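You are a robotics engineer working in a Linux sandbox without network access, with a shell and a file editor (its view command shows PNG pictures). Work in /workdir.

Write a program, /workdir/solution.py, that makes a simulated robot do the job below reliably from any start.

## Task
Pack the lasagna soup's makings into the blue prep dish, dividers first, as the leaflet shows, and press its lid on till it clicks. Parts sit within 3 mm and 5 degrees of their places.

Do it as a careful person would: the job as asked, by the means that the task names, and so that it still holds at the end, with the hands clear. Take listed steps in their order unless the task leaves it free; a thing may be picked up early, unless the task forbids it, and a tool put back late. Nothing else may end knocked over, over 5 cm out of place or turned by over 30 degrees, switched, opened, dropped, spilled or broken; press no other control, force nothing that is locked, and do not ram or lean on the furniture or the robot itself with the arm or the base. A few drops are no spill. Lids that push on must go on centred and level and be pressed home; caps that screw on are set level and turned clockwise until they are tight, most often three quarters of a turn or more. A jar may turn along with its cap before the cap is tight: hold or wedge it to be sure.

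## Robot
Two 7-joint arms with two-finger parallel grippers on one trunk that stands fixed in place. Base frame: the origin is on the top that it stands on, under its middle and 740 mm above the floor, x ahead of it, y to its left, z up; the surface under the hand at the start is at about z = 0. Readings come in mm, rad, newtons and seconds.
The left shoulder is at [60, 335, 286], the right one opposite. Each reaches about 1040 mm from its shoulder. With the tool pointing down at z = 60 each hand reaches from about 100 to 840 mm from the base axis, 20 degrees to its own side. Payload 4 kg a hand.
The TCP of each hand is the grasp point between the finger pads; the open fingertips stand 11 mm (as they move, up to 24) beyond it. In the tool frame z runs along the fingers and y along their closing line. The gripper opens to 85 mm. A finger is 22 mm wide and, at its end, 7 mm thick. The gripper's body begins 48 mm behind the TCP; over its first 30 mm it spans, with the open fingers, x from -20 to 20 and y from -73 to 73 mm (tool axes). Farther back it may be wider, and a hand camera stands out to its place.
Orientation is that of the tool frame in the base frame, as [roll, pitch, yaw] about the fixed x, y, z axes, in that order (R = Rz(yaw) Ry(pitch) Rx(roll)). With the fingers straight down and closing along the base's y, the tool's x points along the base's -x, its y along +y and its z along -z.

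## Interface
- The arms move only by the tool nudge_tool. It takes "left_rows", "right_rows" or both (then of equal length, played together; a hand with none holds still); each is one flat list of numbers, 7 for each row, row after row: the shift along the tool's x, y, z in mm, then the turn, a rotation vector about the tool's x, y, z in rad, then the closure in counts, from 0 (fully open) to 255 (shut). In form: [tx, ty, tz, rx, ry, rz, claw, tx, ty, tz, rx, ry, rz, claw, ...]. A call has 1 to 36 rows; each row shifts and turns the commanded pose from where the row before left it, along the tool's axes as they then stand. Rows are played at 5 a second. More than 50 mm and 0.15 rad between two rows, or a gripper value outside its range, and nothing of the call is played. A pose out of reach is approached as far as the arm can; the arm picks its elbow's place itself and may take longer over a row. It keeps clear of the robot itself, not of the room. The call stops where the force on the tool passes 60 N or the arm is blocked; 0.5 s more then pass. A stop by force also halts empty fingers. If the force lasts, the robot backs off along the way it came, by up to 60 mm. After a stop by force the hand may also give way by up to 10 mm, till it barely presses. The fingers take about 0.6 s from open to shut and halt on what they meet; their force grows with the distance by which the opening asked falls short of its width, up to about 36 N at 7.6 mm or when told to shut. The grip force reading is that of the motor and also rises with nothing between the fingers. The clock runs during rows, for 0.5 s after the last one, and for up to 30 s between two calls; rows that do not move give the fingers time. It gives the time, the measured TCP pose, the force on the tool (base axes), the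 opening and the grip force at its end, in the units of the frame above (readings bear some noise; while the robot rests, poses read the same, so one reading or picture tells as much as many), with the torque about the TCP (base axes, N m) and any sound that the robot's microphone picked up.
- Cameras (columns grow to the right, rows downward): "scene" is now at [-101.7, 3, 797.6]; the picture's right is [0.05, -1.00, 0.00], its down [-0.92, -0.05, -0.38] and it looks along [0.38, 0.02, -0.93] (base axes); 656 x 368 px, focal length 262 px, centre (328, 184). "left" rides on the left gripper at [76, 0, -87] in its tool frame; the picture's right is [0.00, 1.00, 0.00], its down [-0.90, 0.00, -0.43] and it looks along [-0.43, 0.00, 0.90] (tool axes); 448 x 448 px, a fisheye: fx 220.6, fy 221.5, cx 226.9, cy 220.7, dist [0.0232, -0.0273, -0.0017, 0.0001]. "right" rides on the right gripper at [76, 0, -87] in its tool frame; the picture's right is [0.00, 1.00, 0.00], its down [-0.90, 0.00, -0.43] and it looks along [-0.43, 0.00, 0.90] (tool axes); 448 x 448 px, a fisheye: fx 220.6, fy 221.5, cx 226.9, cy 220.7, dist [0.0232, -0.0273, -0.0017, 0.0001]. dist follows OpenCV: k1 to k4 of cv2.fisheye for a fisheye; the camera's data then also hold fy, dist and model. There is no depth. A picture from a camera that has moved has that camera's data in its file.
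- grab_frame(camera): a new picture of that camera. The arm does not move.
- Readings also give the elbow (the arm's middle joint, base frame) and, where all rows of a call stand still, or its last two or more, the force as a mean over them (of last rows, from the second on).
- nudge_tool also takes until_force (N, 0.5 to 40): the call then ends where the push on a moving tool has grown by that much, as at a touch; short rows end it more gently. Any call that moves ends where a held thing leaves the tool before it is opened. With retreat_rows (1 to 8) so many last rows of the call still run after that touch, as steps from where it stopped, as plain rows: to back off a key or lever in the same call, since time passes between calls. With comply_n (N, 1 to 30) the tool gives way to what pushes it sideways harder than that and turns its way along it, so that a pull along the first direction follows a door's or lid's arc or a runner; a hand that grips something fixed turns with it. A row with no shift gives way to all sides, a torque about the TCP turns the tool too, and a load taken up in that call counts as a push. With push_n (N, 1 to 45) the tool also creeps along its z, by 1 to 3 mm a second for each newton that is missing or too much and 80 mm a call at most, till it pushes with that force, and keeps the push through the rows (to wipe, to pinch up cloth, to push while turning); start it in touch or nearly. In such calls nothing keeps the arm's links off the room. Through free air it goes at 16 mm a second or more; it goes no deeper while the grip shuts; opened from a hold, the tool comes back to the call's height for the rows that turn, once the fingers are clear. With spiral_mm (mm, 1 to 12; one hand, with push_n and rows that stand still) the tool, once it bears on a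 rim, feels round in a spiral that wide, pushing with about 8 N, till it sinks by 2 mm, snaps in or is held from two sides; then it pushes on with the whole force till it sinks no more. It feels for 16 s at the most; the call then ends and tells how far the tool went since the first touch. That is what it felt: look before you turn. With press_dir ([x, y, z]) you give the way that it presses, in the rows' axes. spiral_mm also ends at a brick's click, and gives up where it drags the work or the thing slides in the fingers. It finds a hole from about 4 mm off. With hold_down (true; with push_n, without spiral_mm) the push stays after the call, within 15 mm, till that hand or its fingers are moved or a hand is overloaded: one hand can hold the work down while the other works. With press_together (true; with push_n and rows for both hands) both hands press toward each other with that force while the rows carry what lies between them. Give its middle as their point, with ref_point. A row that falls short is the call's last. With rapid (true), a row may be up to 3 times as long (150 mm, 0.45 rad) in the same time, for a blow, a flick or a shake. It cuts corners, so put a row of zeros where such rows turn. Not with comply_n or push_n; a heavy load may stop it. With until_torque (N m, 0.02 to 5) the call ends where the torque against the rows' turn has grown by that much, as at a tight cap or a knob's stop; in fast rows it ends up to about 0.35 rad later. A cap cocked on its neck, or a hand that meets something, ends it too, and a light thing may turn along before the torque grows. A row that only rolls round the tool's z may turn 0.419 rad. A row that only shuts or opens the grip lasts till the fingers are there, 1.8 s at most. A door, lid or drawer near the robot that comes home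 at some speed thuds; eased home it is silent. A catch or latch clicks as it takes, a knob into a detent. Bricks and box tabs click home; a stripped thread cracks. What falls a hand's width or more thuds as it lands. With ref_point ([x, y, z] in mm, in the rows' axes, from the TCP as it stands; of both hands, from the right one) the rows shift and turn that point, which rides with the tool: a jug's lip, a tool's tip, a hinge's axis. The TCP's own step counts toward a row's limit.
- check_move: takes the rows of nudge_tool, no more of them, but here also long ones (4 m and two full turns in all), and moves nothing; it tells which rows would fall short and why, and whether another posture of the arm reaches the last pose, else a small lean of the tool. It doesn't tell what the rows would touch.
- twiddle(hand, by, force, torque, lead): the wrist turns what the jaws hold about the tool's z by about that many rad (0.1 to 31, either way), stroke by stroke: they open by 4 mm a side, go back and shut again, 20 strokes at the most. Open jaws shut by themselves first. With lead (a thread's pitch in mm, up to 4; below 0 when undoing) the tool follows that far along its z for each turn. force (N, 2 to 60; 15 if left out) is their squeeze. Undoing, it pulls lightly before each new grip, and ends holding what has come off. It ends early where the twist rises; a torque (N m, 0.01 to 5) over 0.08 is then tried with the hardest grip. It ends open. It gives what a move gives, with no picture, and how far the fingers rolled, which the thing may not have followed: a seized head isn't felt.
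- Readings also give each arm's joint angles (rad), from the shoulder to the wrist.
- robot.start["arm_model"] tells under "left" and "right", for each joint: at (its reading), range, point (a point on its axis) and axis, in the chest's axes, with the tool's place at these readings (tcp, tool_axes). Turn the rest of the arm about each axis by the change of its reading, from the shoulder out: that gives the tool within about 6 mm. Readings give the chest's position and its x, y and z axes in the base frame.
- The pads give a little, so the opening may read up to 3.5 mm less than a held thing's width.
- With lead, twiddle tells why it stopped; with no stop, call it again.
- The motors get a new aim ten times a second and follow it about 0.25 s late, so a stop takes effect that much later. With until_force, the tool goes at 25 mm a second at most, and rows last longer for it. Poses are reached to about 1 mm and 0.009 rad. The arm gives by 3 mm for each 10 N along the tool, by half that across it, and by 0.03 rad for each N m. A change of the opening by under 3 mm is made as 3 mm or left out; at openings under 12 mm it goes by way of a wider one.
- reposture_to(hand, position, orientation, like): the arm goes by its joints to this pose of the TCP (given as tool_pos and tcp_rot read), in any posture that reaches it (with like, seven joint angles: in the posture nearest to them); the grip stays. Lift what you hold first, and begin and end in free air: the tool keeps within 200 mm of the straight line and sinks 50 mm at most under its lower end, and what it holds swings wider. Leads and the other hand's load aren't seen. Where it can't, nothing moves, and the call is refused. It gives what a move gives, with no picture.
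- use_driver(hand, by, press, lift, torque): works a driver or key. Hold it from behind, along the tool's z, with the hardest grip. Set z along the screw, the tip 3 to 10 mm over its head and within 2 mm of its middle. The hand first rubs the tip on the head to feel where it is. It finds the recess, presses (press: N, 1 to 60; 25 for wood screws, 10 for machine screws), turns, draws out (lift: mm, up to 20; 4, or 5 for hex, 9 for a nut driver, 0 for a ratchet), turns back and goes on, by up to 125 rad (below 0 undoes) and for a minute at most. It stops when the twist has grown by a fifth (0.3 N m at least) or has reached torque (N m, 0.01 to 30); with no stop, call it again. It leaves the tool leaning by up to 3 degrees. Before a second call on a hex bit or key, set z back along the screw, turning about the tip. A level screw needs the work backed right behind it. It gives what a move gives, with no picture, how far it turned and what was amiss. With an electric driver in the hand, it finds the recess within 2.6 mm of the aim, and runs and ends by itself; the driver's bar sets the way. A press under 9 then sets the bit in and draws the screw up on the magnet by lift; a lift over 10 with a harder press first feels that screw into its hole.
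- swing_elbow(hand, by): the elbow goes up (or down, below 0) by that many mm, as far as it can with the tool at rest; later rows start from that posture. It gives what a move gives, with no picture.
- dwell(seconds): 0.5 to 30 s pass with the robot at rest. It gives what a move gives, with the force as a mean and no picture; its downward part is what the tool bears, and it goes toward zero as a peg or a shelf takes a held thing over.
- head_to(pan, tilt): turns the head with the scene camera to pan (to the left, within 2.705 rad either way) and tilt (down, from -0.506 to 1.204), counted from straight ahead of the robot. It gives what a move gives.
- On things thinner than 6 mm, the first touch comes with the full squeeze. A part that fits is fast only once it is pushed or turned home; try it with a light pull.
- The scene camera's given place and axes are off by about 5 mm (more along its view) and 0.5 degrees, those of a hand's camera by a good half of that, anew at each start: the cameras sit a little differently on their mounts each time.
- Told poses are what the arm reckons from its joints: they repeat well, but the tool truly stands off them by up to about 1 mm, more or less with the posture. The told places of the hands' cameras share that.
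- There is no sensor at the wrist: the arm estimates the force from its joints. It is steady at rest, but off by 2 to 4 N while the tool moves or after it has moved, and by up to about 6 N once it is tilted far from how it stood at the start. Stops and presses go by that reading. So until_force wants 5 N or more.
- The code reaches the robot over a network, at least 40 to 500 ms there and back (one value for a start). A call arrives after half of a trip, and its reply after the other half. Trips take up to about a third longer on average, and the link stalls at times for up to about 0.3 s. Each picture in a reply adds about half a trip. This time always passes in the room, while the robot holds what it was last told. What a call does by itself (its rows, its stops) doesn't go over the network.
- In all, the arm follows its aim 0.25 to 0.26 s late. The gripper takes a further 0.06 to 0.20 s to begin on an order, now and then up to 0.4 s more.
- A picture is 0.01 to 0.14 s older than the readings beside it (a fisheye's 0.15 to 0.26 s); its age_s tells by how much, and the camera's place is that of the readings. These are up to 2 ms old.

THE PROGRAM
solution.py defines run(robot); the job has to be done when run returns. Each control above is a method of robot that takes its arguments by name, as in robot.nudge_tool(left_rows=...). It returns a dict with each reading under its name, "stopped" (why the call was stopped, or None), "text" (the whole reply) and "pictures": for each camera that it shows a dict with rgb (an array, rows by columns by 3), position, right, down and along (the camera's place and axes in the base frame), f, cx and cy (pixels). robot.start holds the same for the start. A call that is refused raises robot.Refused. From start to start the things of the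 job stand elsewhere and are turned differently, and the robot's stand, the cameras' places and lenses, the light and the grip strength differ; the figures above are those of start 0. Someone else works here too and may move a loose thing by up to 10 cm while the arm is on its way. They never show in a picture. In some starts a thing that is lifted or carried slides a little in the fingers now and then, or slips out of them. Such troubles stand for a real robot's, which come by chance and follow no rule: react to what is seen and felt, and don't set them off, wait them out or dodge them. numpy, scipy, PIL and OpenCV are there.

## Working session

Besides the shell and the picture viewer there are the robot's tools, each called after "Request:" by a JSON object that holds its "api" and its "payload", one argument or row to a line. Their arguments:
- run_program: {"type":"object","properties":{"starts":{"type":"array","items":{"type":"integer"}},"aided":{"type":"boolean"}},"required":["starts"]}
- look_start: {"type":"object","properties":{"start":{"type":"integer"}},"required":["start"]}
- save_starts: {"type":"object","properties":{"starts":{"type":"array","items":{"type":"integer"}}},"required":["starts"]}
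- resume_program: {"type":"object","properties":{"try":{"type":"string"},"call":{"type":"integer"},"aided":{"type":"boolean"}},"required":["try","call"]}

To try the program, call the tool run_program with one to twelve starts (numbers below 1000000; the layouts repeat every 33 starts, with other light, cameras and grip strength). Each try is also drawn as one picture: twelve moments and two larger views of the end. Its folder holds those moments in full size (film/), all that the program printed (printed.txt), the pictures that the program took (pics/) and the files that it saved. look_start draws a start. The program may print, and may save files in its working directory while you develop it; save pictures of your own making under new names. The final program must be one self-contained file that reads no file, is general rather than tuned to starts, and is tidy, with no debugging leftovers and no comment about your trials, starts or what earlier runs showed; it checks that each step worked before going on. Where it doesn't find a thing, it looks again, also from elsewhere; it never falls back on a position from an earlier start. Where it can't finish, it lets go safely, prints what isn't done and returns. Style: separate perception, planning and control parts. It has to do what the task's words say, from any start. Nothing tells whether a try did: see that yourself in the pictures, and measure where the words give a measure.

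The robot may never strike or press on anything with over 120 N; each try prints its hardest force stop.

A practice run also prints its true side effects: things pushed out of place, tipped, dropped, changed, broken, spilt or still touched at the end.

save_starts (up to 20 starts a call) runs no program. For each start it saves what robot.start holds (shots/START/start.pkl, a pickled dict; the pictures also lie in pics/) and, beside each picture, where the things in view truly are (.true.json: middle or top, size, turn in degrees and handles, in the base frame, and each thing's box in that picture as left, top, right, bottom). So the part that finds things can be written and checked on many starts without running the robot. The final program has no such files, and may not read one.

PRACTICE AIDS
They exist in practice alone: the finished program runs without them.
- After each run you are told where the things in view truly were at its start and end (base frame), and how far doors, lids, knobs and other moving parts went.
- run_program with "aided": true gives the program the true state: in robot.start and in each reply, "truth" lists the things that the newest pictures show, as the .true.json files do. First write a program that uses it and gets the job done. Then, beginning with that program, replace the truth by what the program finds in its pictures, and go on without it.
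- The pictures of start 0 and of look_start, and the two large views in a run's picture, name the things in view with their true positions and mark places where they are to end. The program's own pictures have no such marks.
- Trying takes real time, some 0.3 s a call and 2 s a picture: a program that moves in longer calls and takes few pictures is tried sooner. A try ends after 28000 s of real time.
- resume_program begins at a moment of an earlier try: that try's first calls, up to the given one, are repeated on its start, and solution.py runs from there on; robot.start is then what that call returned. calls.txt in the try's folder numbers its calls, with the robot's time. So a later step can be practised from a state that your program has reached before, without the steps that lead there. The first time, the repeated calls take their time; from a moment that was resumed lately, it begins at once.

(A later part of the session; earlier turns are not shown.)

View /workdir/view/scenes0.png

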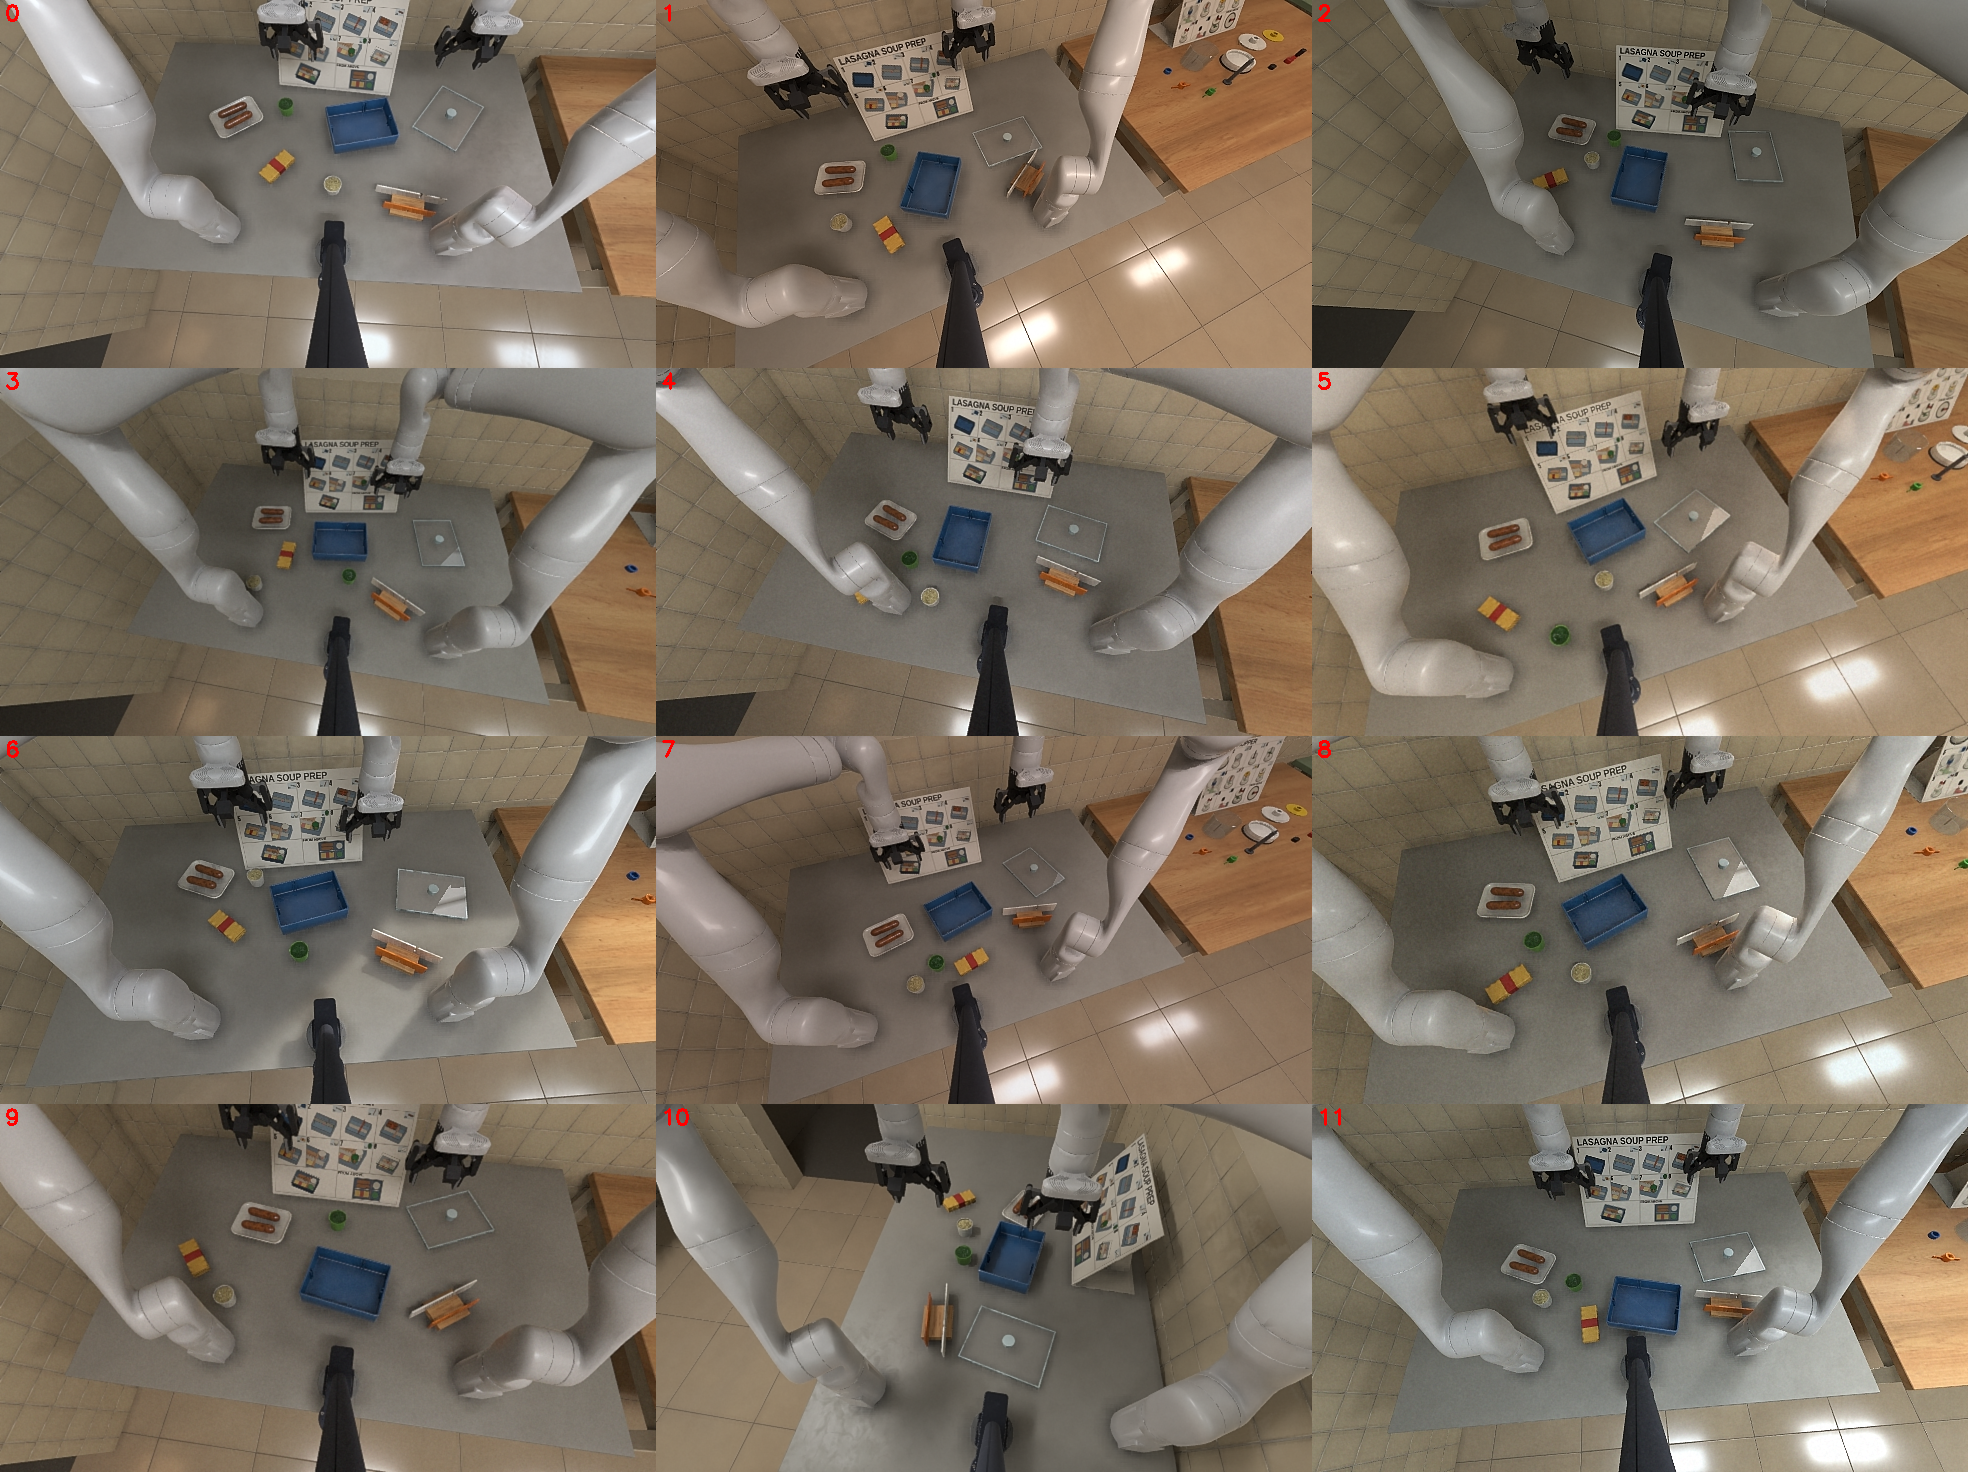

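View /workdir/view/scenes1.png

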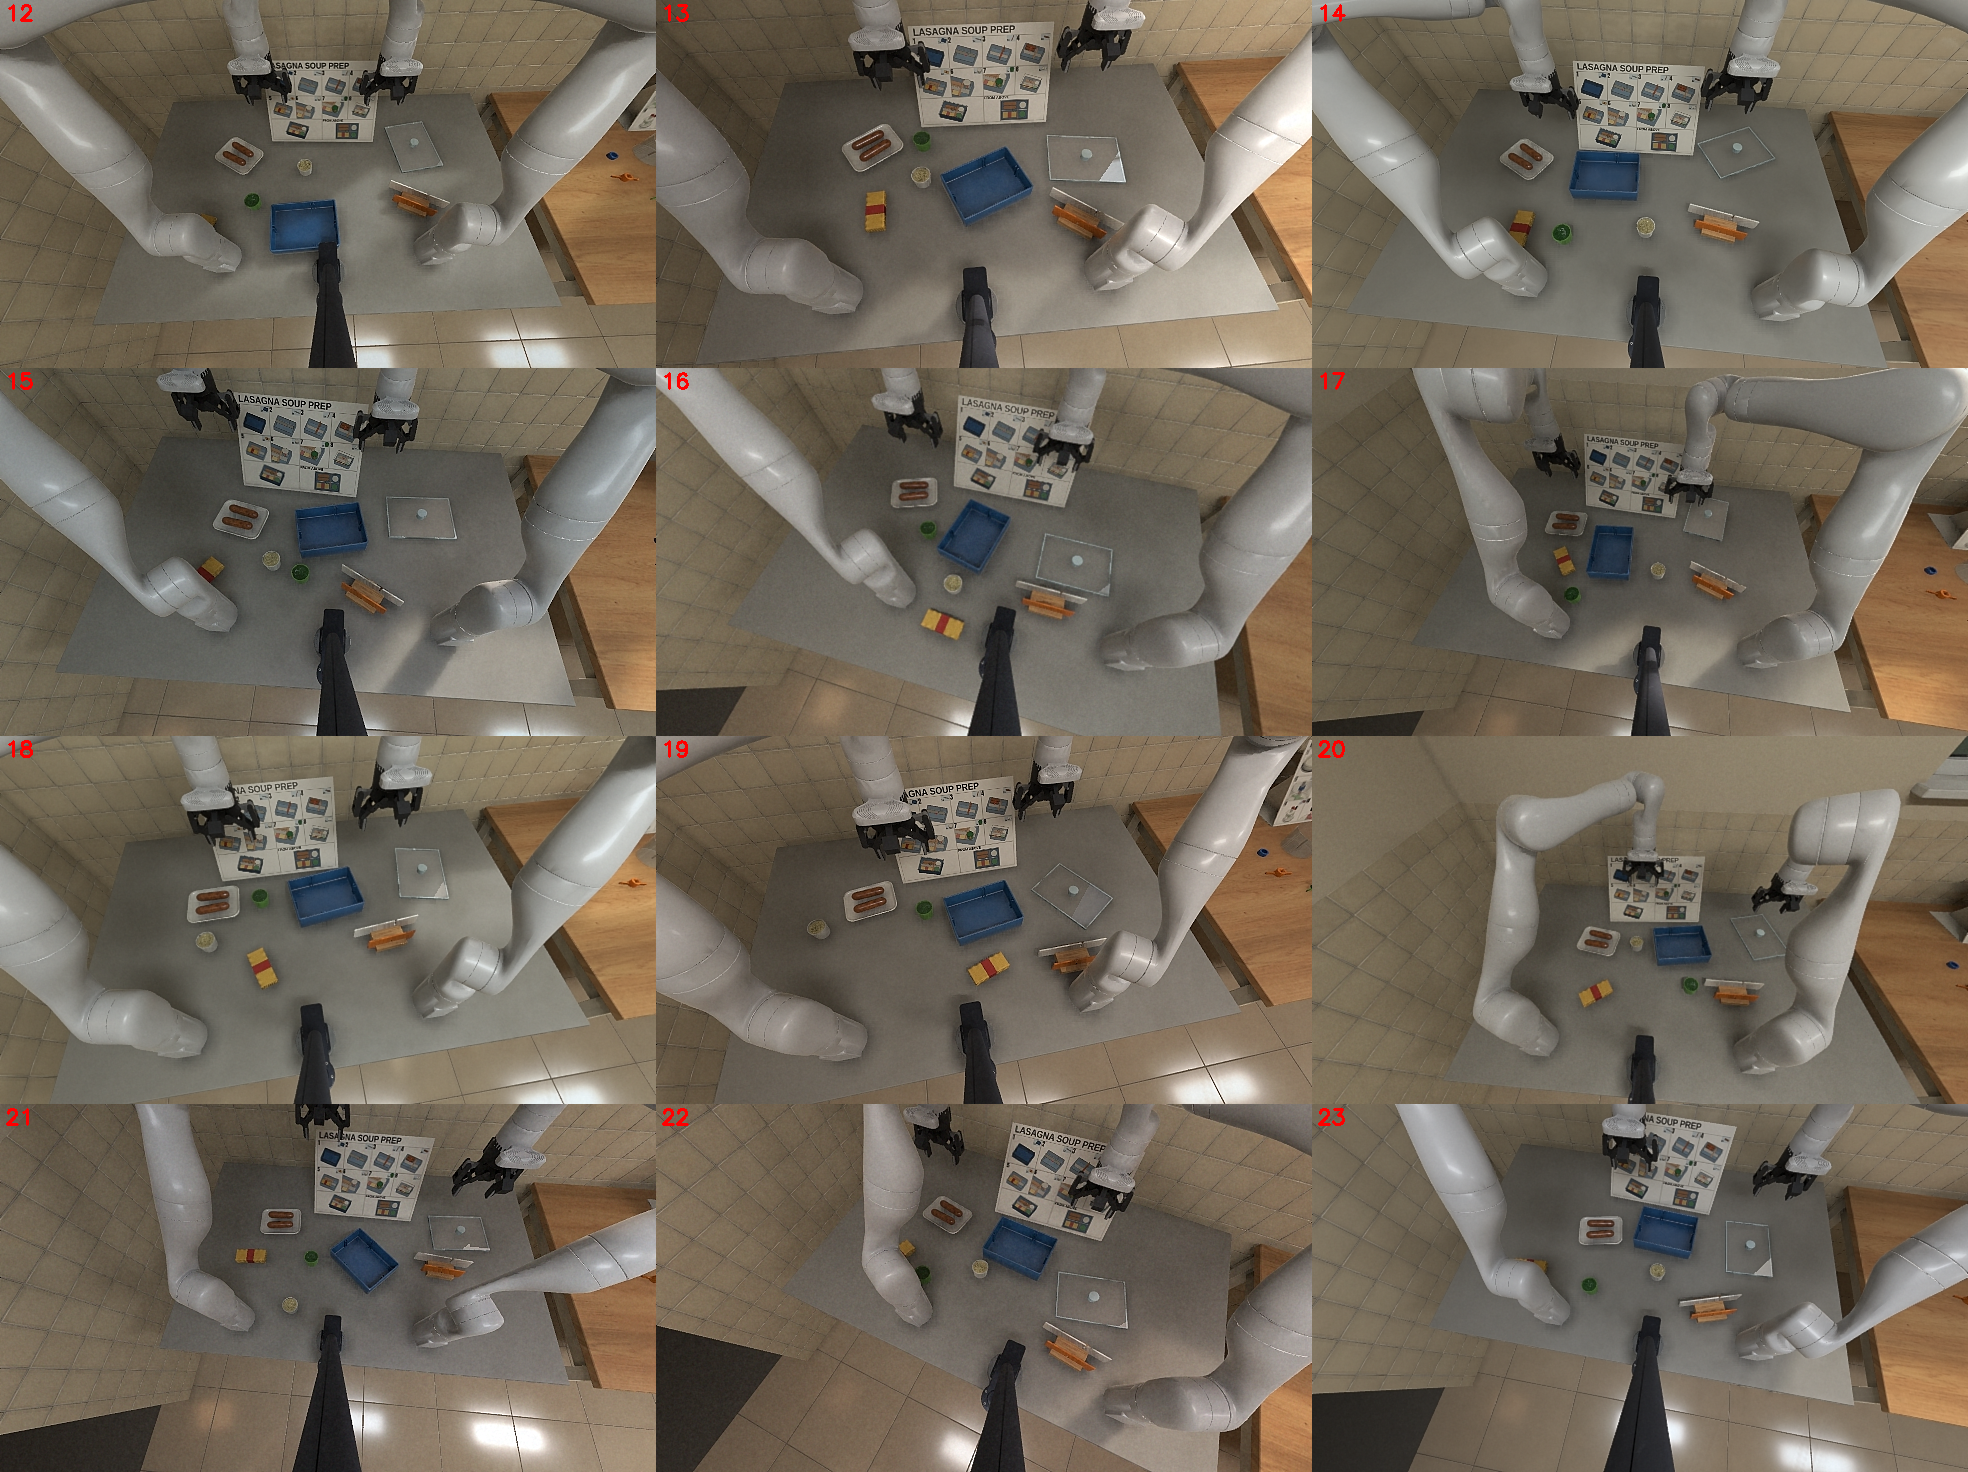

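View /workdir/view/scenes2.png

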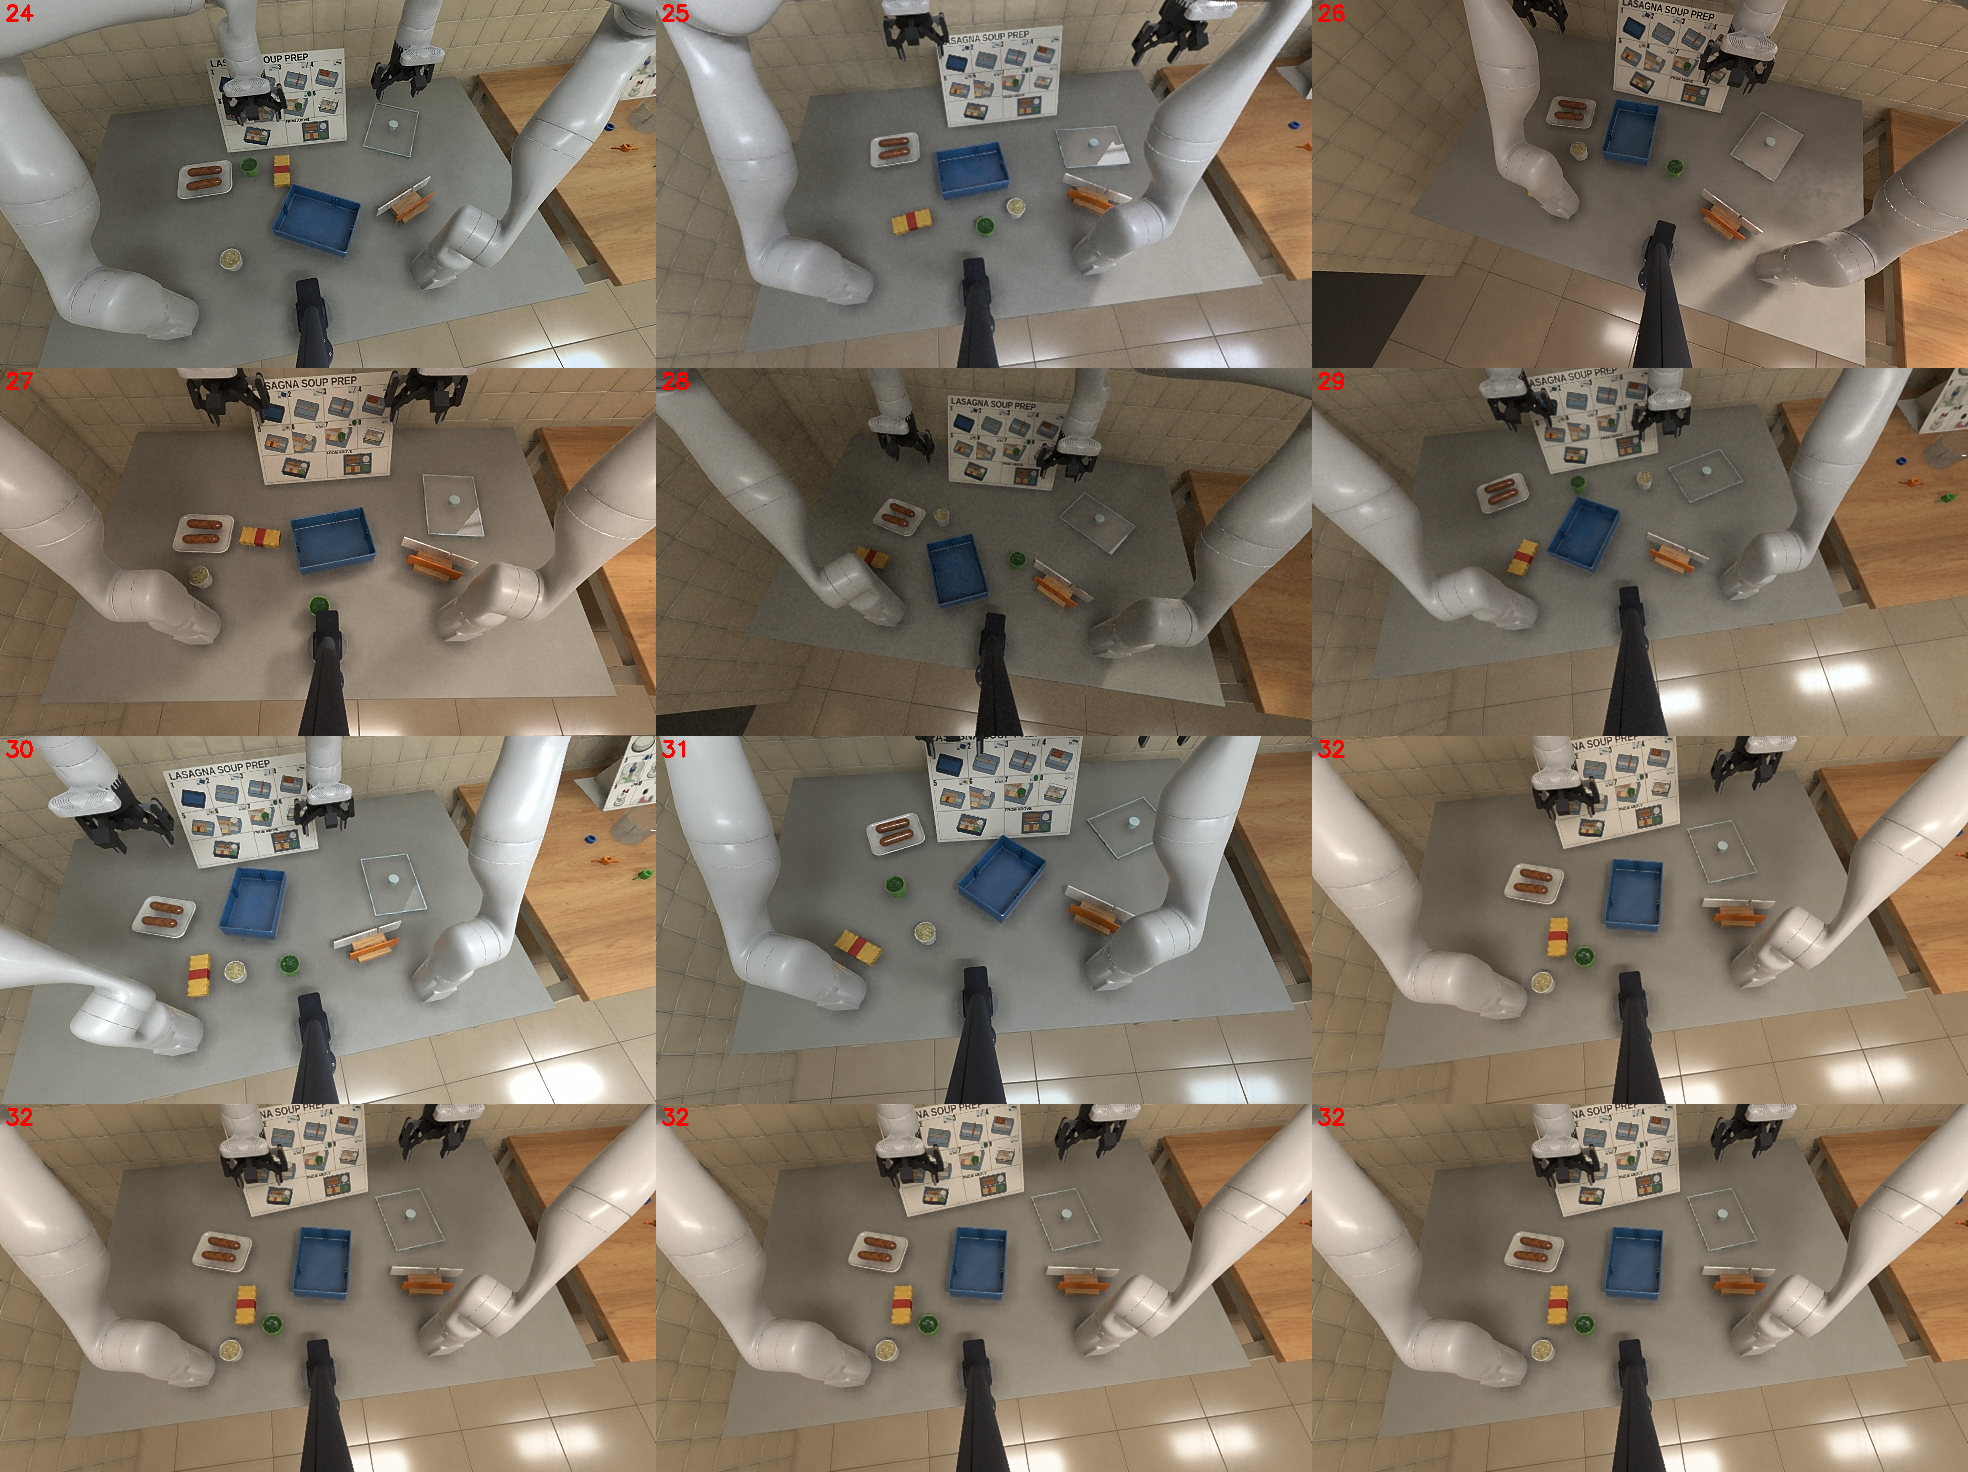

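```bash
cd /workdir; python3 -c "
import json,pickle
names=['prep dish','divider holder','lasagna noodle bundle','onion tub','spinach tub','dish lid','leaflet','oblong plate']
print(names)
sizes={}
for s in range(33):
    T={}
    for c in ('scene','left','right'):
        t=json.load(open(f'shots/{s}/pics/000_{c}.true.json'))
        for th in t['things']:
            T[th['name']]=th; sizes.setdefault(th['name'],set()).add(tuple(th['size']))
    d=pickle.load(open(f'shots/{s}/start.pkl','rb'))
    print('%2d'%s,' | '.join('%4d %4d %4d'%(*T[n]['centre'][:2],T[n]['yaw']) if n in T else ' '*14 for n in names), d['head pan, tilt'], T['prep dish']['foot_top_z'])
print(sizes)
"
```

```text
['prep dish', 'divider holder', 'lasagna noodle bundle', 'onion tub', 'spinach tub', 'dish lid', 'leaflet', 'oblong plate']
 0  432  -75  -76 |  162 -223 -100 |  269  196  -39 |  205   11   68 |  500  192  180 |  501 -392  -34 |  700   17  -94 |  461  370  -55 [0.054, 1.185] [0.0, 58.0]
 1  302   -6  147 |  200 -329  -56 |  194  181 -165 |  287  313  -45 |  495  105  161 |  387 -335   90 |  680  -62  -91 |  472  295 -108 [-0.401, 1.129] [0.0, 58.0]
 2  332  134    3 |  207 -153  -80 |  250  444  -48 |  362  325   37 |  480  278  145 |  557 -257 -167 |  671  100  -81 |  492  461  -90 [0.264, 1.077] [0.0, 58.0]
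 3  398   46  -84 |  171 -174 -120 |  310  255  180 |  168  342   55 |  246   -8  153 |  469 -362 -172 |  673   30  -82 |  494  370  -82 [0.147, 1.058] [0.0, 58.0]
 4  306  160  178 |  222 -196 -105 |   81  462   47 |   80  217   79 |  194  321  -73 |  415 -222 -102 |  657   73  -91 |  348  450 -110 [0.182, 1.131] [0.0, 58.0]
 5  408  -68  -76 |  153 -212  -77 |  227  308 -138 |  232  -16   80 |  105  141   56 |  382 -376  115 |  679  -98  -80 |  490  273  -86 [-0.291, 1.084] [0.0, 58.0]
 6  405   32  103 |  207 -235 -120 |  342  293   49 |  518  209 -107 |  233   65 -143 |  428 -380   77 |  673   47  -88 |  537  385 -113 [-0.059, 1.072] [0.0, 58.0]
 7  372  -66  -75 |  270 -326 -101 |  164  -57  103 |  137  141   94 |  189   60   23 |  485 -435   18 |  703  -23  -90 |  363  213  -77 [-0.309, 1.073] [0.0, 58.0]
 8  334  -17  108 |  172 -307  -80 |  180  289  115 |  154   85  -17 |  285  206 -144 |  418 -444 -175 |  615  -83  -83 |  463  285 -106 [-0.257, 1.098] [0.0, 58.0]
 9  271   12 -100 |  238 -269  -56 |  304  469 -141 |  189  337  178 |  486   60  -29 |  555 -292  -65 |  679   79  -90 |  459  299  -99 [0.133, 1.152] [0.0, 58.0]
10  522    2  169 |  265  192 -171 |  763  225  -52 |  625  177  -36 |  504  160 -142 |  232  -15 -103 |  663 -291  179 |                [0.145, 1.016] [0.0, 58.0]
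11  189  -36   78 |  179 -302 -100 |  146  143 -176 |  240  297  104 |  291  195  164 |  369 -348   98 |  627  -49  -92 |  387  364 -114 [-0.082, 1.138] [0.0, 58.0]
12  147   74  -87 |  230 -317 -117 |  147  428  163 |  382   76   -4 |  245  259  109 |  481 -363    9 |  614    2  -93 |  459  343 -124 [-0.035, 1.094] [0.0, 58.0]
13  325  -51  -67 |  209 -304 -126 |  276  267 -177 |  369  137 -160 |  502  137  -78 |  410 -369  -97 |  668  -67  -91 |  504  298  -57 [-0.087, 1.063] [0.0, 58.0]
14  410  166  -87 |  268 -208 -102 |  200  402   -2 |  234   19  128 |  190  264  180 |  574 -287  117 |  632   81  -89 |  469  467 -120 [0.093, 1.019] [0.0, 58.0]
15  357   25  -78 |  150  -97 -121 |  178  408  148 |  234  202  123 |  195  107   52 |  442 -287  -88 |  625  142  -94 |  393  337 -104 [0.054, 1.124] [0.0, 58.0]
16  300  157  166 |  147 -115  -91 |   -1  169   84 |  120  175  153 |  283  316  -52 |  299 -184   89 |  603   92  -89 |  431  432  -70 [0.267, 1.133] [0.0, 58.0]
17  359  192 -176 |  279 -209 -113 |  302  375 -144 |  299    0 -166 |  162  296  -77 |  613 -193  169 |  693  153  -93 |  491  425  -88 [0.138, 1.023] [0.0, 58.0]
18  439  -88   99 |  274 -262  -83 |  222  131   20 |  325  293  159 |  464  127  -74 |  510 -450  169 |  671   54  -90 |  477  287  -88 [-0.152, 1.044] [0.0, 58.0]
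19  371  -88  -80 |  173 -329  -89 |  185  -71  -70 |  406  433  122 |  416   98   -5 |  401 -410   36 |  655  -41  -89 |  499  281  -81 [-0.173, 1.047] [0.0, 58.0]
20  452 -131   98 |  263 -319  -90 |  225  190  -56 |  446   55   38 |  272 -161  -54 |  545 -490   14 |  688  -11  -86 |  461  225 -100 [0.072, 0.873] [0.0, 58.0]
21  321 -100   45 |  325 -404  -97 |  311  346  -85 |  114  156  -79 |  313  103 -144 |  501 -499   93 |  645  -93  -91 |  492  256  -85 [0.084, 1.194] [0.0, 58.0]
22  411  115  -93 |  142 -157  -97 |  216  503  -23 |  277  207   -8 |  175  374 -110 |  338 -174  104 |  660   68  -85 |  452  429 -101 [0.419, 1.15] [0.0, 58.0]
23  429    1   85 |  158 -190  -73 |  204  475   94 |  257    8 -159 |  163  233  130 |  431 -320 -177 |  671   41  -94 |  408  255  -79 [0.164, 1.201] [0.0, 58.0]
24  252  -55 -118 |  264 -338  -67 |  454   33  175 |  177  194  165 |  477  134 -128 |  580 -386  -27 |  658   -3  -92 |  467  281  -90 [-0.176, 1.026] [0.0, 58.0]
25  380  -22  -85 |  243 -395 -122 |  228  176  101 |  229 -144 -118 |  178  -44 -112 |  444 -461   88 |  697 -161  -88 |  511  240  -86 [-0.115, 1.073] [0.0, 58.0]
26  366  200 -174 |  158 -170 -113 |  110  446 -161 |  242  348 -146 |  275   21  113 |  470 -269  -21 |  647  127  -88 |  395  446  -81 [0.309, 1.201] [0.0, 58.0]
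27  298  -17  -79 |  231 -307 -113 |  320  198  -98 |  189  351 -126 |  101   21 -133 |  436 -400   -4 |  636    3  -85 |  340  373  -93 [-0.01, 1.131] [0.0, 58.0]
28  215  143   23 |  204 -187 -121 |  226  444   82 |  416  236  -12 |  278  -51   86 |  491 -337 -127 |  711   45  -89 |  408  400 -106 [0.138, 1.107] [0.0, 58.0]
29  288  120  151 |  177 -156 -123 |  237  328  155 |  477 -103 -144 |  490  135 -106 |  488 -335  107 |  688   43  -83 |  503  412  -72 [-0.138, 1.201] [0.0, 58.0]
30  406  115  -17 |  205 -200  -82 |  208  291   -3 |  191  186  -94 |  181   38   59 |  407 -333   -3 |  697   92  -89 |  423  400 -111 [-0.206, 1.077] [0.0, 58.0]
31  350  -93  139 |  221 -346 -123 |  172  309 -122 |  194  127  -99 |  344  212 -164 |  525 -531  112 |  606 -117  -90 |  548  227  -73 [-0.07, 1.168] [0.0, 58.0]
32  327  -44  168 |  234 -343 -100 |  224  195   -5 |   90  232 -142 |  147  117 -168 |  476 -355 -173 |  674  -17  -82 |  420  270 -108 [-0.124, 1.155] [0.0, 58.0]
{'prep dish': {(220.0, 160.0, 58.0)}, 'long divider': {(209.0, 4.0, 48.0)}, 'short divider': {(149.0, 4.0, 48.0)}, 'browned sausage': {(109.0, 29.0, 28.0)}, 'lasagna noodle bundle': {(114.0, 50.0, 26.0)}, 'onion tub': {(55.0, 55.0, 42.0)}, 'spinach tub': {(55.0, 55.0, 42.0)}, 'dish lid': {(229.0, 169.0, 33.0)}, 'leaflet': {(420.0, 193.0, 265.0)}, 'oblong plate': {(170.0, 130.0, 12.0)}, 'divider holder': {(100.0, 84.0, 20.0)}}
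```

Request:
{"api": "look_start", "payload": {
  "start": 0
}}

```text
time_s: 0.0
left_tool_pos: [443.8, 122.1, 300.7]
left_tcp_rot: [-3.141, 0.0, -3.14]
left_contact_force: [0.0, 0.0, 0.0]
left_wrist_torque: [0.0, 0.0, 0.0]
left_finger_gap: 85.1
left_gripper_force: 0.1
left_joint angles: [0.023, 0.4, -0.698, 1.478, 0.26, 1.358, 2.403]
left_elbow: [220.0, 333.0, 675.1]
right_tool_pos: [456.5, -294.9, 283.3]
right_tcp_rot: [-3.141, 0.002, 3.141]
right_contact_force: [0.0, 0.0, 0.0]
right_wrist_torque: [0.0, 0.0, 0.0]
right_finger_gap: 85.1
right_gripper_force: 0.1
right_joint angles: [-0.777, 0.691, -1.517, 1.632, 0.693, 1.489, 2.349]
right_elbow: [240.0, -522.1, 614.0]
chest position: [-0.0, 0.3, 285.9]
chest axes: [[1.0, 0.0004, 0.0], [-0.0004, 1.0, 0.0], [0.0, 0.0, 1.0]]
head pan, tilt: [0.054, 1.185]
pictures: runs/003_start0/pics/000_scene.png, runs/003_start0/pics/000_right.png, runs/003_start0/pics/000_left.png
```

```bash
cd /workdir; cat > solution.py <<'EOF'
import numpy as np, pickle, inspect
from scipy.spatial.transform import Rotation as Rot

def pose(r, h):
    return np.array(r[h+'_tool_pos'],float), Rot.from_euler('xyz', r[h+'_tcp_rot']).as_matrix()

def rows_to(p0,R0,p1,R1,claw,step=40,astep=0.13):
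    rv=Rot.from_matrix(R0.T@R1).as_rotvec()
    n=max(1,int(np.ceil(np.linalg.norm(p1-p0)/step)),int(np.ceil(np.linalg.norm(rv)/astep)))
    out=[];R=R0
    for i in range(n):
        d=R.T@((p1-p0)/n)
        out.append([*d,*(rv/n),claw]); R=R@Rot.from_rotvec(rv/n).as_matrix()
    return out
def down(yaw,pitch=0):
    # yaw 0: camera on the robot's side; pitch>0: fingers lean forward
    return Rot.from_euler('z',yaw).as_matrix()@Rot.from_euler('y',-pitch).as_matrix()@np.diag([-1.,1,-1])
class B:
    def __init__(s,robot): s.robot=robot; s.r=robot.start; s.n=0; s.log=[]
    def go(s,h,p,R,claw=0):
        p0,R0=pose(s.r,h)
        rows=rows_to(p0,R0,np.array(p,float),R,claw)+[[0,0,0,0,0,0,claw]]*2
        while rows:
            s.r=s.robot.nudge_tool(**{h+'_rows':[float(x) for r in rows[:36] for x in r]}); rows=rows[36:]
        print(h,p,s.r[h+'_tool_pos'],s.r['stopped'],list(s.r.get('pictures',{})), s.r['time_s'])
    def cam_at(s,h,c,R):
        s.go(h,np.array(c)-R@np.array([76,0,-87.]),R)
    def snap(s,c,name):
        r=s.robot.grab_frame(camera=c)
        s.log.append((name,r))
def run(robot):
    print([a for a in dir(robot) if not a.startswith('_')])
    print(robot.start.get('truth'))
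    b=B(robot)
    b.go('left',[400,60,280],down(0,0.0))
    print(b.r['text']); print(b.r.keys())
    b.cam_at('left',[420,17,300],down(0,0.45)); b.snap('left','leaf0')
    for y,z,x in ((110,290,520),(-80,290,520),(110,220,480),(-80,220,480),(-60,170,450),(90,170,450)):
        b.cam_at('left',[x-30,y,z+40],down(0,0.5)); b.snap('left','leaf')
    b.go('left',[400,200,300],down(0,0.0))
    r=robot.head_to(pan=0.0,tilt=0.7); print(r['text'], list(r['pictures']))
    b.snap('scene','scene')
    pickle.dump(b.log,open('log.pkl','wb'))
EOF
```

```text
(no output)
```

Request:
{"api": "run_program", "payload": {
  "starts": [0],
  "aided": true
}}

```text
start 0: the program ran to its end; ended at 22 s after 18 calls; force stops 0; side effects: none; picture: runs/004_start0/film.png
truly, at the start (base frame, mm): prep dish middle [432.0, -75.0, 29.0], turned -76.0 degrees; long divider middle [186.0, -227.0, 30.0], turned -100.0 degrees; short divider middle [138.0, -219.0, 30.0], turned -100.0 degrees; browned sausage middle [441.0, 355.0, 19.0], turned -52.0 degrees; browned sausage middle [482.0, 384.0, 19.0], turned -57.0 degrees; lasagna noodle bundle middle [269.0, 196.0, 13.0], turned -39.0 degrees; onion tub middle [205.0, 11.0, 21.0], turned 68.0 degrees; spinach tub middle [500.0, 192.0, 21.0], turned 180.0 degrees; dish lid middle [501.0, -392.0, 17.0], turned -34.0 degrees; leaflet middle [700.0, 17.0, 133.0], turned -94.0 degrees; oblong plate middle [461.0, 370.0, 6.0], turned -55.0 degrees; divider holder middle [162.0, -223.0, 10.0], turned -100.0 degrees
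truly, at the end (base frame, mm): prep dish middle [432.0, -75.0, 29.0], turned -76.0 degrees; long divider middle [186.0, -227.0, 30.0], turned -100.0 degrees; short divider middle [138.0, -219.0, 30.0], turned -100.0 degrees; browned sausage middle [441.0, 355.0, 19.0], turned -52.0 degrees; browned sausage middle [482.0, 384.0, 19.0], turned -57.0 degrees; lasagna noodle bundle middle [269.0, 196.0, 13.0], turned -39.0 degrees; onion tub middle [205.0, 11.0, 21.0], turned 68.0 degrees; spinach tub middle [500.0, 192.0, 21.0], turned 180.0 degrees; dish lid middle [501.0, -392.0, 17.0], turned -34.0 degrees; oblong plate middle [461.0, 370.0, 6.0], turned -55.0 degrees; leaflet middle [700.0, 17.0, 133.0], turned -94.0 degrees; divider holder middle [162.0, -223.0, 10.0], turned -100.0 degrees
, -0.712, 1.534, 0.278, 1.297, 2.21]
left_elbow: [224.0, 306.1, 672.9]
right_tool_pos: [456.4, -295.0, 283.3]
right_tcp_rot: [-3.141, 0.002, 3.141]
right_contact_force: [0.1, -0.2, -0.5]
right_mean force: [0.04, -0.25, -0.29]
right_wrist_torque: [0.01, 0.05, -0.01]
right_finger_gap: 85.1
right_gripper_force: 0.0
right_joint angles: [-0.775, 0.691, -1.517, 1.632, 0.693, 1.489, 2.349]
right_elbow: [240.0, -522.1, 614.0]
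left joints allow a turn about the tool's z of: [1.571, -5.76]
chest position: [-0.0, 0.3, 285.9]
chest axes: [[1.0, 0.0, 0.0], [0.0, 1.0, 0.0], [0.0, 0.0, 1.0]]
head pan, tilt: [0.054, 1.185]
dict_keys(['stopped', 'text', 'time_s', 'left_tool_pos', 'left_tcp_rot', 'left_contact_force', 'left_mean force', 'left_wrist_torque', 'left_finger_gap', 'left_gripper_force', 'left_joint angles', 'left_elbow', 'right_tool_pos', 'right_tcp_rot', 'right_contact_force', 'right_mean force', 'right_wrist_torque', 'right_finger_gap', 'right_gripper_force', 'right_joint angles', 'right_elbow', "left joints allow a turn about the tool's z of", 'chest position', 'chest axes', 'head pan, tilt', 'truth', 'pictures'])
left [526.27598125  17.         254.71848269] [525.4, 16.1, 255.7] None [] 3.4
left [598.40629656 110.         290.08665805] [598.9, 110.6, 289.4] None [] 5.7
left [598.40629656 -80.         290.08665805] [597.2, -79.6, 290.6] None [] 8.2
left [558.40629656 110.         220.08665805] [558.9, 110.2, 220.0] None [] 10.9
left [558.40629656 -80.         220.08665805] [557.3, -80.3, 219.2] None [] 13.4
left [528.40629656 -60.         170.08665805] [529.0, -59.6, 170.4] None [] 15.3
left [528.40629656  90.         170.08665805] [528.0, 89.9, 169.7] None [] 17.6
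left [400, 200, 300] [399.8, 199.7, 299.7] None [] 20.3
time_s: 21.9
left_tool_pos: [399.8, 199.7, 299.7]
left_tcp_rot: [-3.14, 0.002, -3.138]
left_contact_force: [0.2, 0.3, -0.5]
left_wrist_torque: [0.17, 0.01, -0.11]
left_finger_gap: 85.1
left_gripper_force: 0.0
left_joint angles: [-0.37, 0.255, -0.918, 1.698, 0.209, 1.29, 2.548]
left_elbow: [151.0, 374.1, 694.4]
right_tool_pos: [456.4, -295.1, 283.3]
right_tcp_rot: [-3.141, 0.002, 3.141]
right_contact_force: [-0.1, -0.2, -0.5]
right_wrist_torque: [0.07, 0.01, -0.04]
right_finger_gap: 85.1
right_gripper_force: 0.1
right_joint angles: [-0.777, 0.691, -1.517, 1.632, 0.693, 1.489, 2.349]
right_elbow: [240.0, -522.1, 614.0]
chest position: [-0.0, 0.3, 285.9]
chest axes: [[1.0, 0.0, 0.0], [0.0, 1.0, 0.0], [0.0, 0.0, 1.0]]
head pan, tilt: [0.0, 0.7] []
```

```bash
cd /workdir; ls -R runs/004_start0; cat runs/004_start0/calls.txt | cut -c1-200; head -c 3000 runs/004_start0/printed.txt; python3 -c "
import cv2,glob,numpy as np
f=sorted(glob.glob('runs/004_start0/pics/*left.png'))
print(f)
ims=[cv2.resize(cv2.rotate(cv2.imread(x),cv2.ROTATE_180),None,fx=1.5,fy=1.5,interpolation=cv2.INTER_CUBIC) for x in f[-6:]]
cv2.imwrite('view/a.png',np.vstack([np.hstack(ims[:3]),np.hstack(ims[3:])]))
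"
```

```text
runs/004_start0:
calls.txt
film
film.png
log.pkl
pics
printed.txt
solution.py

runs/004_start0/film:
00_0s.png
01_0s.png
02_6s.png
03_6s.png
04_11s.png
05_11s.png
06_18s.png
07_18s.png
08_22s.png
09_22s.png
10_22s.png
11_22s.png

runs/004_start0/pics:
000_left.json
000_left.png
000_right.json
000_right.png
000_scene.json
000_scene.png
003_left.json
003_left.png
006_left.json
006_left.png
008_left.json
008_left.png
011_left.json
011_left.png
013_left.json
013_left.png
015_left.json
015_left.png
018_left.json
018_left.png
021_scene.json
021_scene.png
1 1.4 s nudge_tool
2 3.4 s nudge_tool
3 3.6 s grab_frame
4 5.7 s nudge_tool
5 5.9 s grab_frame
6 8.2 s nudge_tool
7 8.4 s grab_frame
8 10.9 s nudge_tool
9 11.2 s grab_frame
10 13.4 s nudge_tool
11 13.7 s grab_frame
12 15.3 s nudge_tool
13 15.6 s grab_frame
14 17.6 s nudge_tool
15 17.9 s grab_frame
16 20.3 s nudge_tool
17 21.9 s head_to
18 22.1 s grab_frame
['Refused', 'start']
[{'name': 'prep dish', 'centre': [432.0, -75.0, 29.0], 'size': [220.0, 160.0, 58.0], 'yaw': -76.0, 'tilt': 0, 'foot_top_z': [0.0, 58.0]}, {'name': 'long divider', 'centre': [186.0, -227.0, 30.0], 'size': [209.0, 4.0, 48.0], 'yaw': -100.0, 'tilt': 0, 'foot_top_z': [6.0, 54.0]}, {'name': 'short divider', 'centre': [138.0, -219.0, 30.0], 'size': [149.0, 4.0, 48.0], 'yaw': -100.0, 'tilt': 0, 'foot_top_z': [6.0, 54.0]}, {'name': 'browned sausage', 'centre': [441.0, 355.0, 19.0], 'size': [109.0, 29.0, 28.0], 'yaw': -52.0, 'tilt': 0, 'foot_top_z': [5.0, 33.0]}, {'name': 'browned sausage', 'centre': [482.0, 384.0, 19.0], 'size': [109.0, 29.0, 28.0], 'yaw': -57.0, 'tilt': 0, 'foot_top_z': [5.0, 33.0]}, {'name': 'lasagna noodle bundle', 'centre': [269.0, 196.0, 13.0], 'size': [114.0, 50.0, 26.0], 'yaw': -39.0, 'tilt': 0, 'foot_top_z': [0.0, 26.0]},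 {'name': 'onion tub', 'centre': [205.0, 11.0, 21.0], 'size': [55.0, 55.0, 42.0], 'yaw': 68.0, 'tilt': 0, 'foot_top_z': [0.0, 42.0]}, {'name': 'spinach tub', 'centre': [500.0, 192.0, 21.0], 'size': [55.0, 55.0, 42.0], 'yaw': 180.0, 'tilt': 0, 'foot_top_z': [0.0, 42.0]}, {'name': 'dish lid', 'centre': [501.0, -392.0, 17.0], 'size': [229.0, 169.0, 33.0], 'yaw': -34.0, 'tilt': 0, 'foot_top_z': [0.0, 33.0]}, {'name': 'leaflet', 'centre': [700.0, 17.0, 133.0], 'size': [420.0, 193.0, 265.0], 'yaw': -94.0, 'tilt': 0, 'foot_top_z': [0.0, 265.0]}, {'name': 'oblong plate', 'centre': [461.0, 370.0, 6.0], 'size': [170.0, 130.0, 12.0], 'yaw': -55.0, 'tilt': 0, 'foot_top_z': [0.0, 12.0]}, {'name': 'divider holder', 'centre': [162.0, -223.0, 10.0], 'size': [100.0, 84.0, 20.0], 'yaw': -100.0, 'tilt': 0, 'foot_top_z': [0.0, 20.0]}]
left [400, 60, 280] [400.2, 59.9, 279.4] None [] 1.4
time_s: 1.4
left_tool_pos: [400.2, 59.9, 279.4]
left_tcp_rot: [-3.141, 0.0, -3.14]
left_contact_force: [-0.5, 1.7, 1.3]
left_mean force: [-0.8, 1.23, 0.82]
left_wrist_torque: [-0.1, -0.08, -0.09]
left_finger_gap: 85.1
left_gripper_force: 0.1
left_joint angles: [0.183, 0.414, -0.712, 1.534, 0.278, 1.297, 2.21]
left_elbow: [224.0, 306.1, 672.9]
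right_tool_pos: [456.4, -295.0, 283.3]
right_tcp_rot: [-3.141, 0.002, 3.141]
right_contact_force: [0.1, -0.2, -0.5]
right_mean force: [0.04, -0.25, -0.29]
right_wrist_torque: [0.01, 0.05, -0.01]
right_finger_gap: 85.1
right_gripper_force: 0.0
right_joint angles: [-0.775, 0.691, -1.517, 1.632, 0.693, 1.489, 2.349]
right_elbow: [240.0, -522.1, 614.0]
left joints allow a turn about the tool's z of: [1.571, -5.76]
chest position: [-0.0, 0.3, 285.9]
chest axes: [[1.0, 0.0, 0.0], [0.0, 1.0, 0.0], [0.0, 0.0, 1.0]]
head pan, tilt: [0.054, 1.185]
dict_keys(['stopped', 'text', 'time_s', 'left_tool_pos', 'left_tcp_rot', 'left_contact_force', 'left_mean force', 'left_wrist_torque', 'left_finger_gap', 'left_gripper_force', 'left_joint angles', 'left_elbow', 'right_tool_pos', 'right_tcp_rot', 'right_contact_force', 'right_mean force', 'right_wrist_torque', 'right_finger_gap', 'right_gripper_force', 'right['runs/004_start0/pics/000_left.png', 'runs/004_start0/pics/003_left.png', 'runs/004_start0/pics/006_left.png', 'runs/004_start0/pics/008_left.png', 'runs/004_start0/pics/011_left.png', 'runs/004_start0/pics/013_left.png', 'runs/004_start0/pics/015_left.png', 'runs/004_start0/pics/018_left.png']
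```

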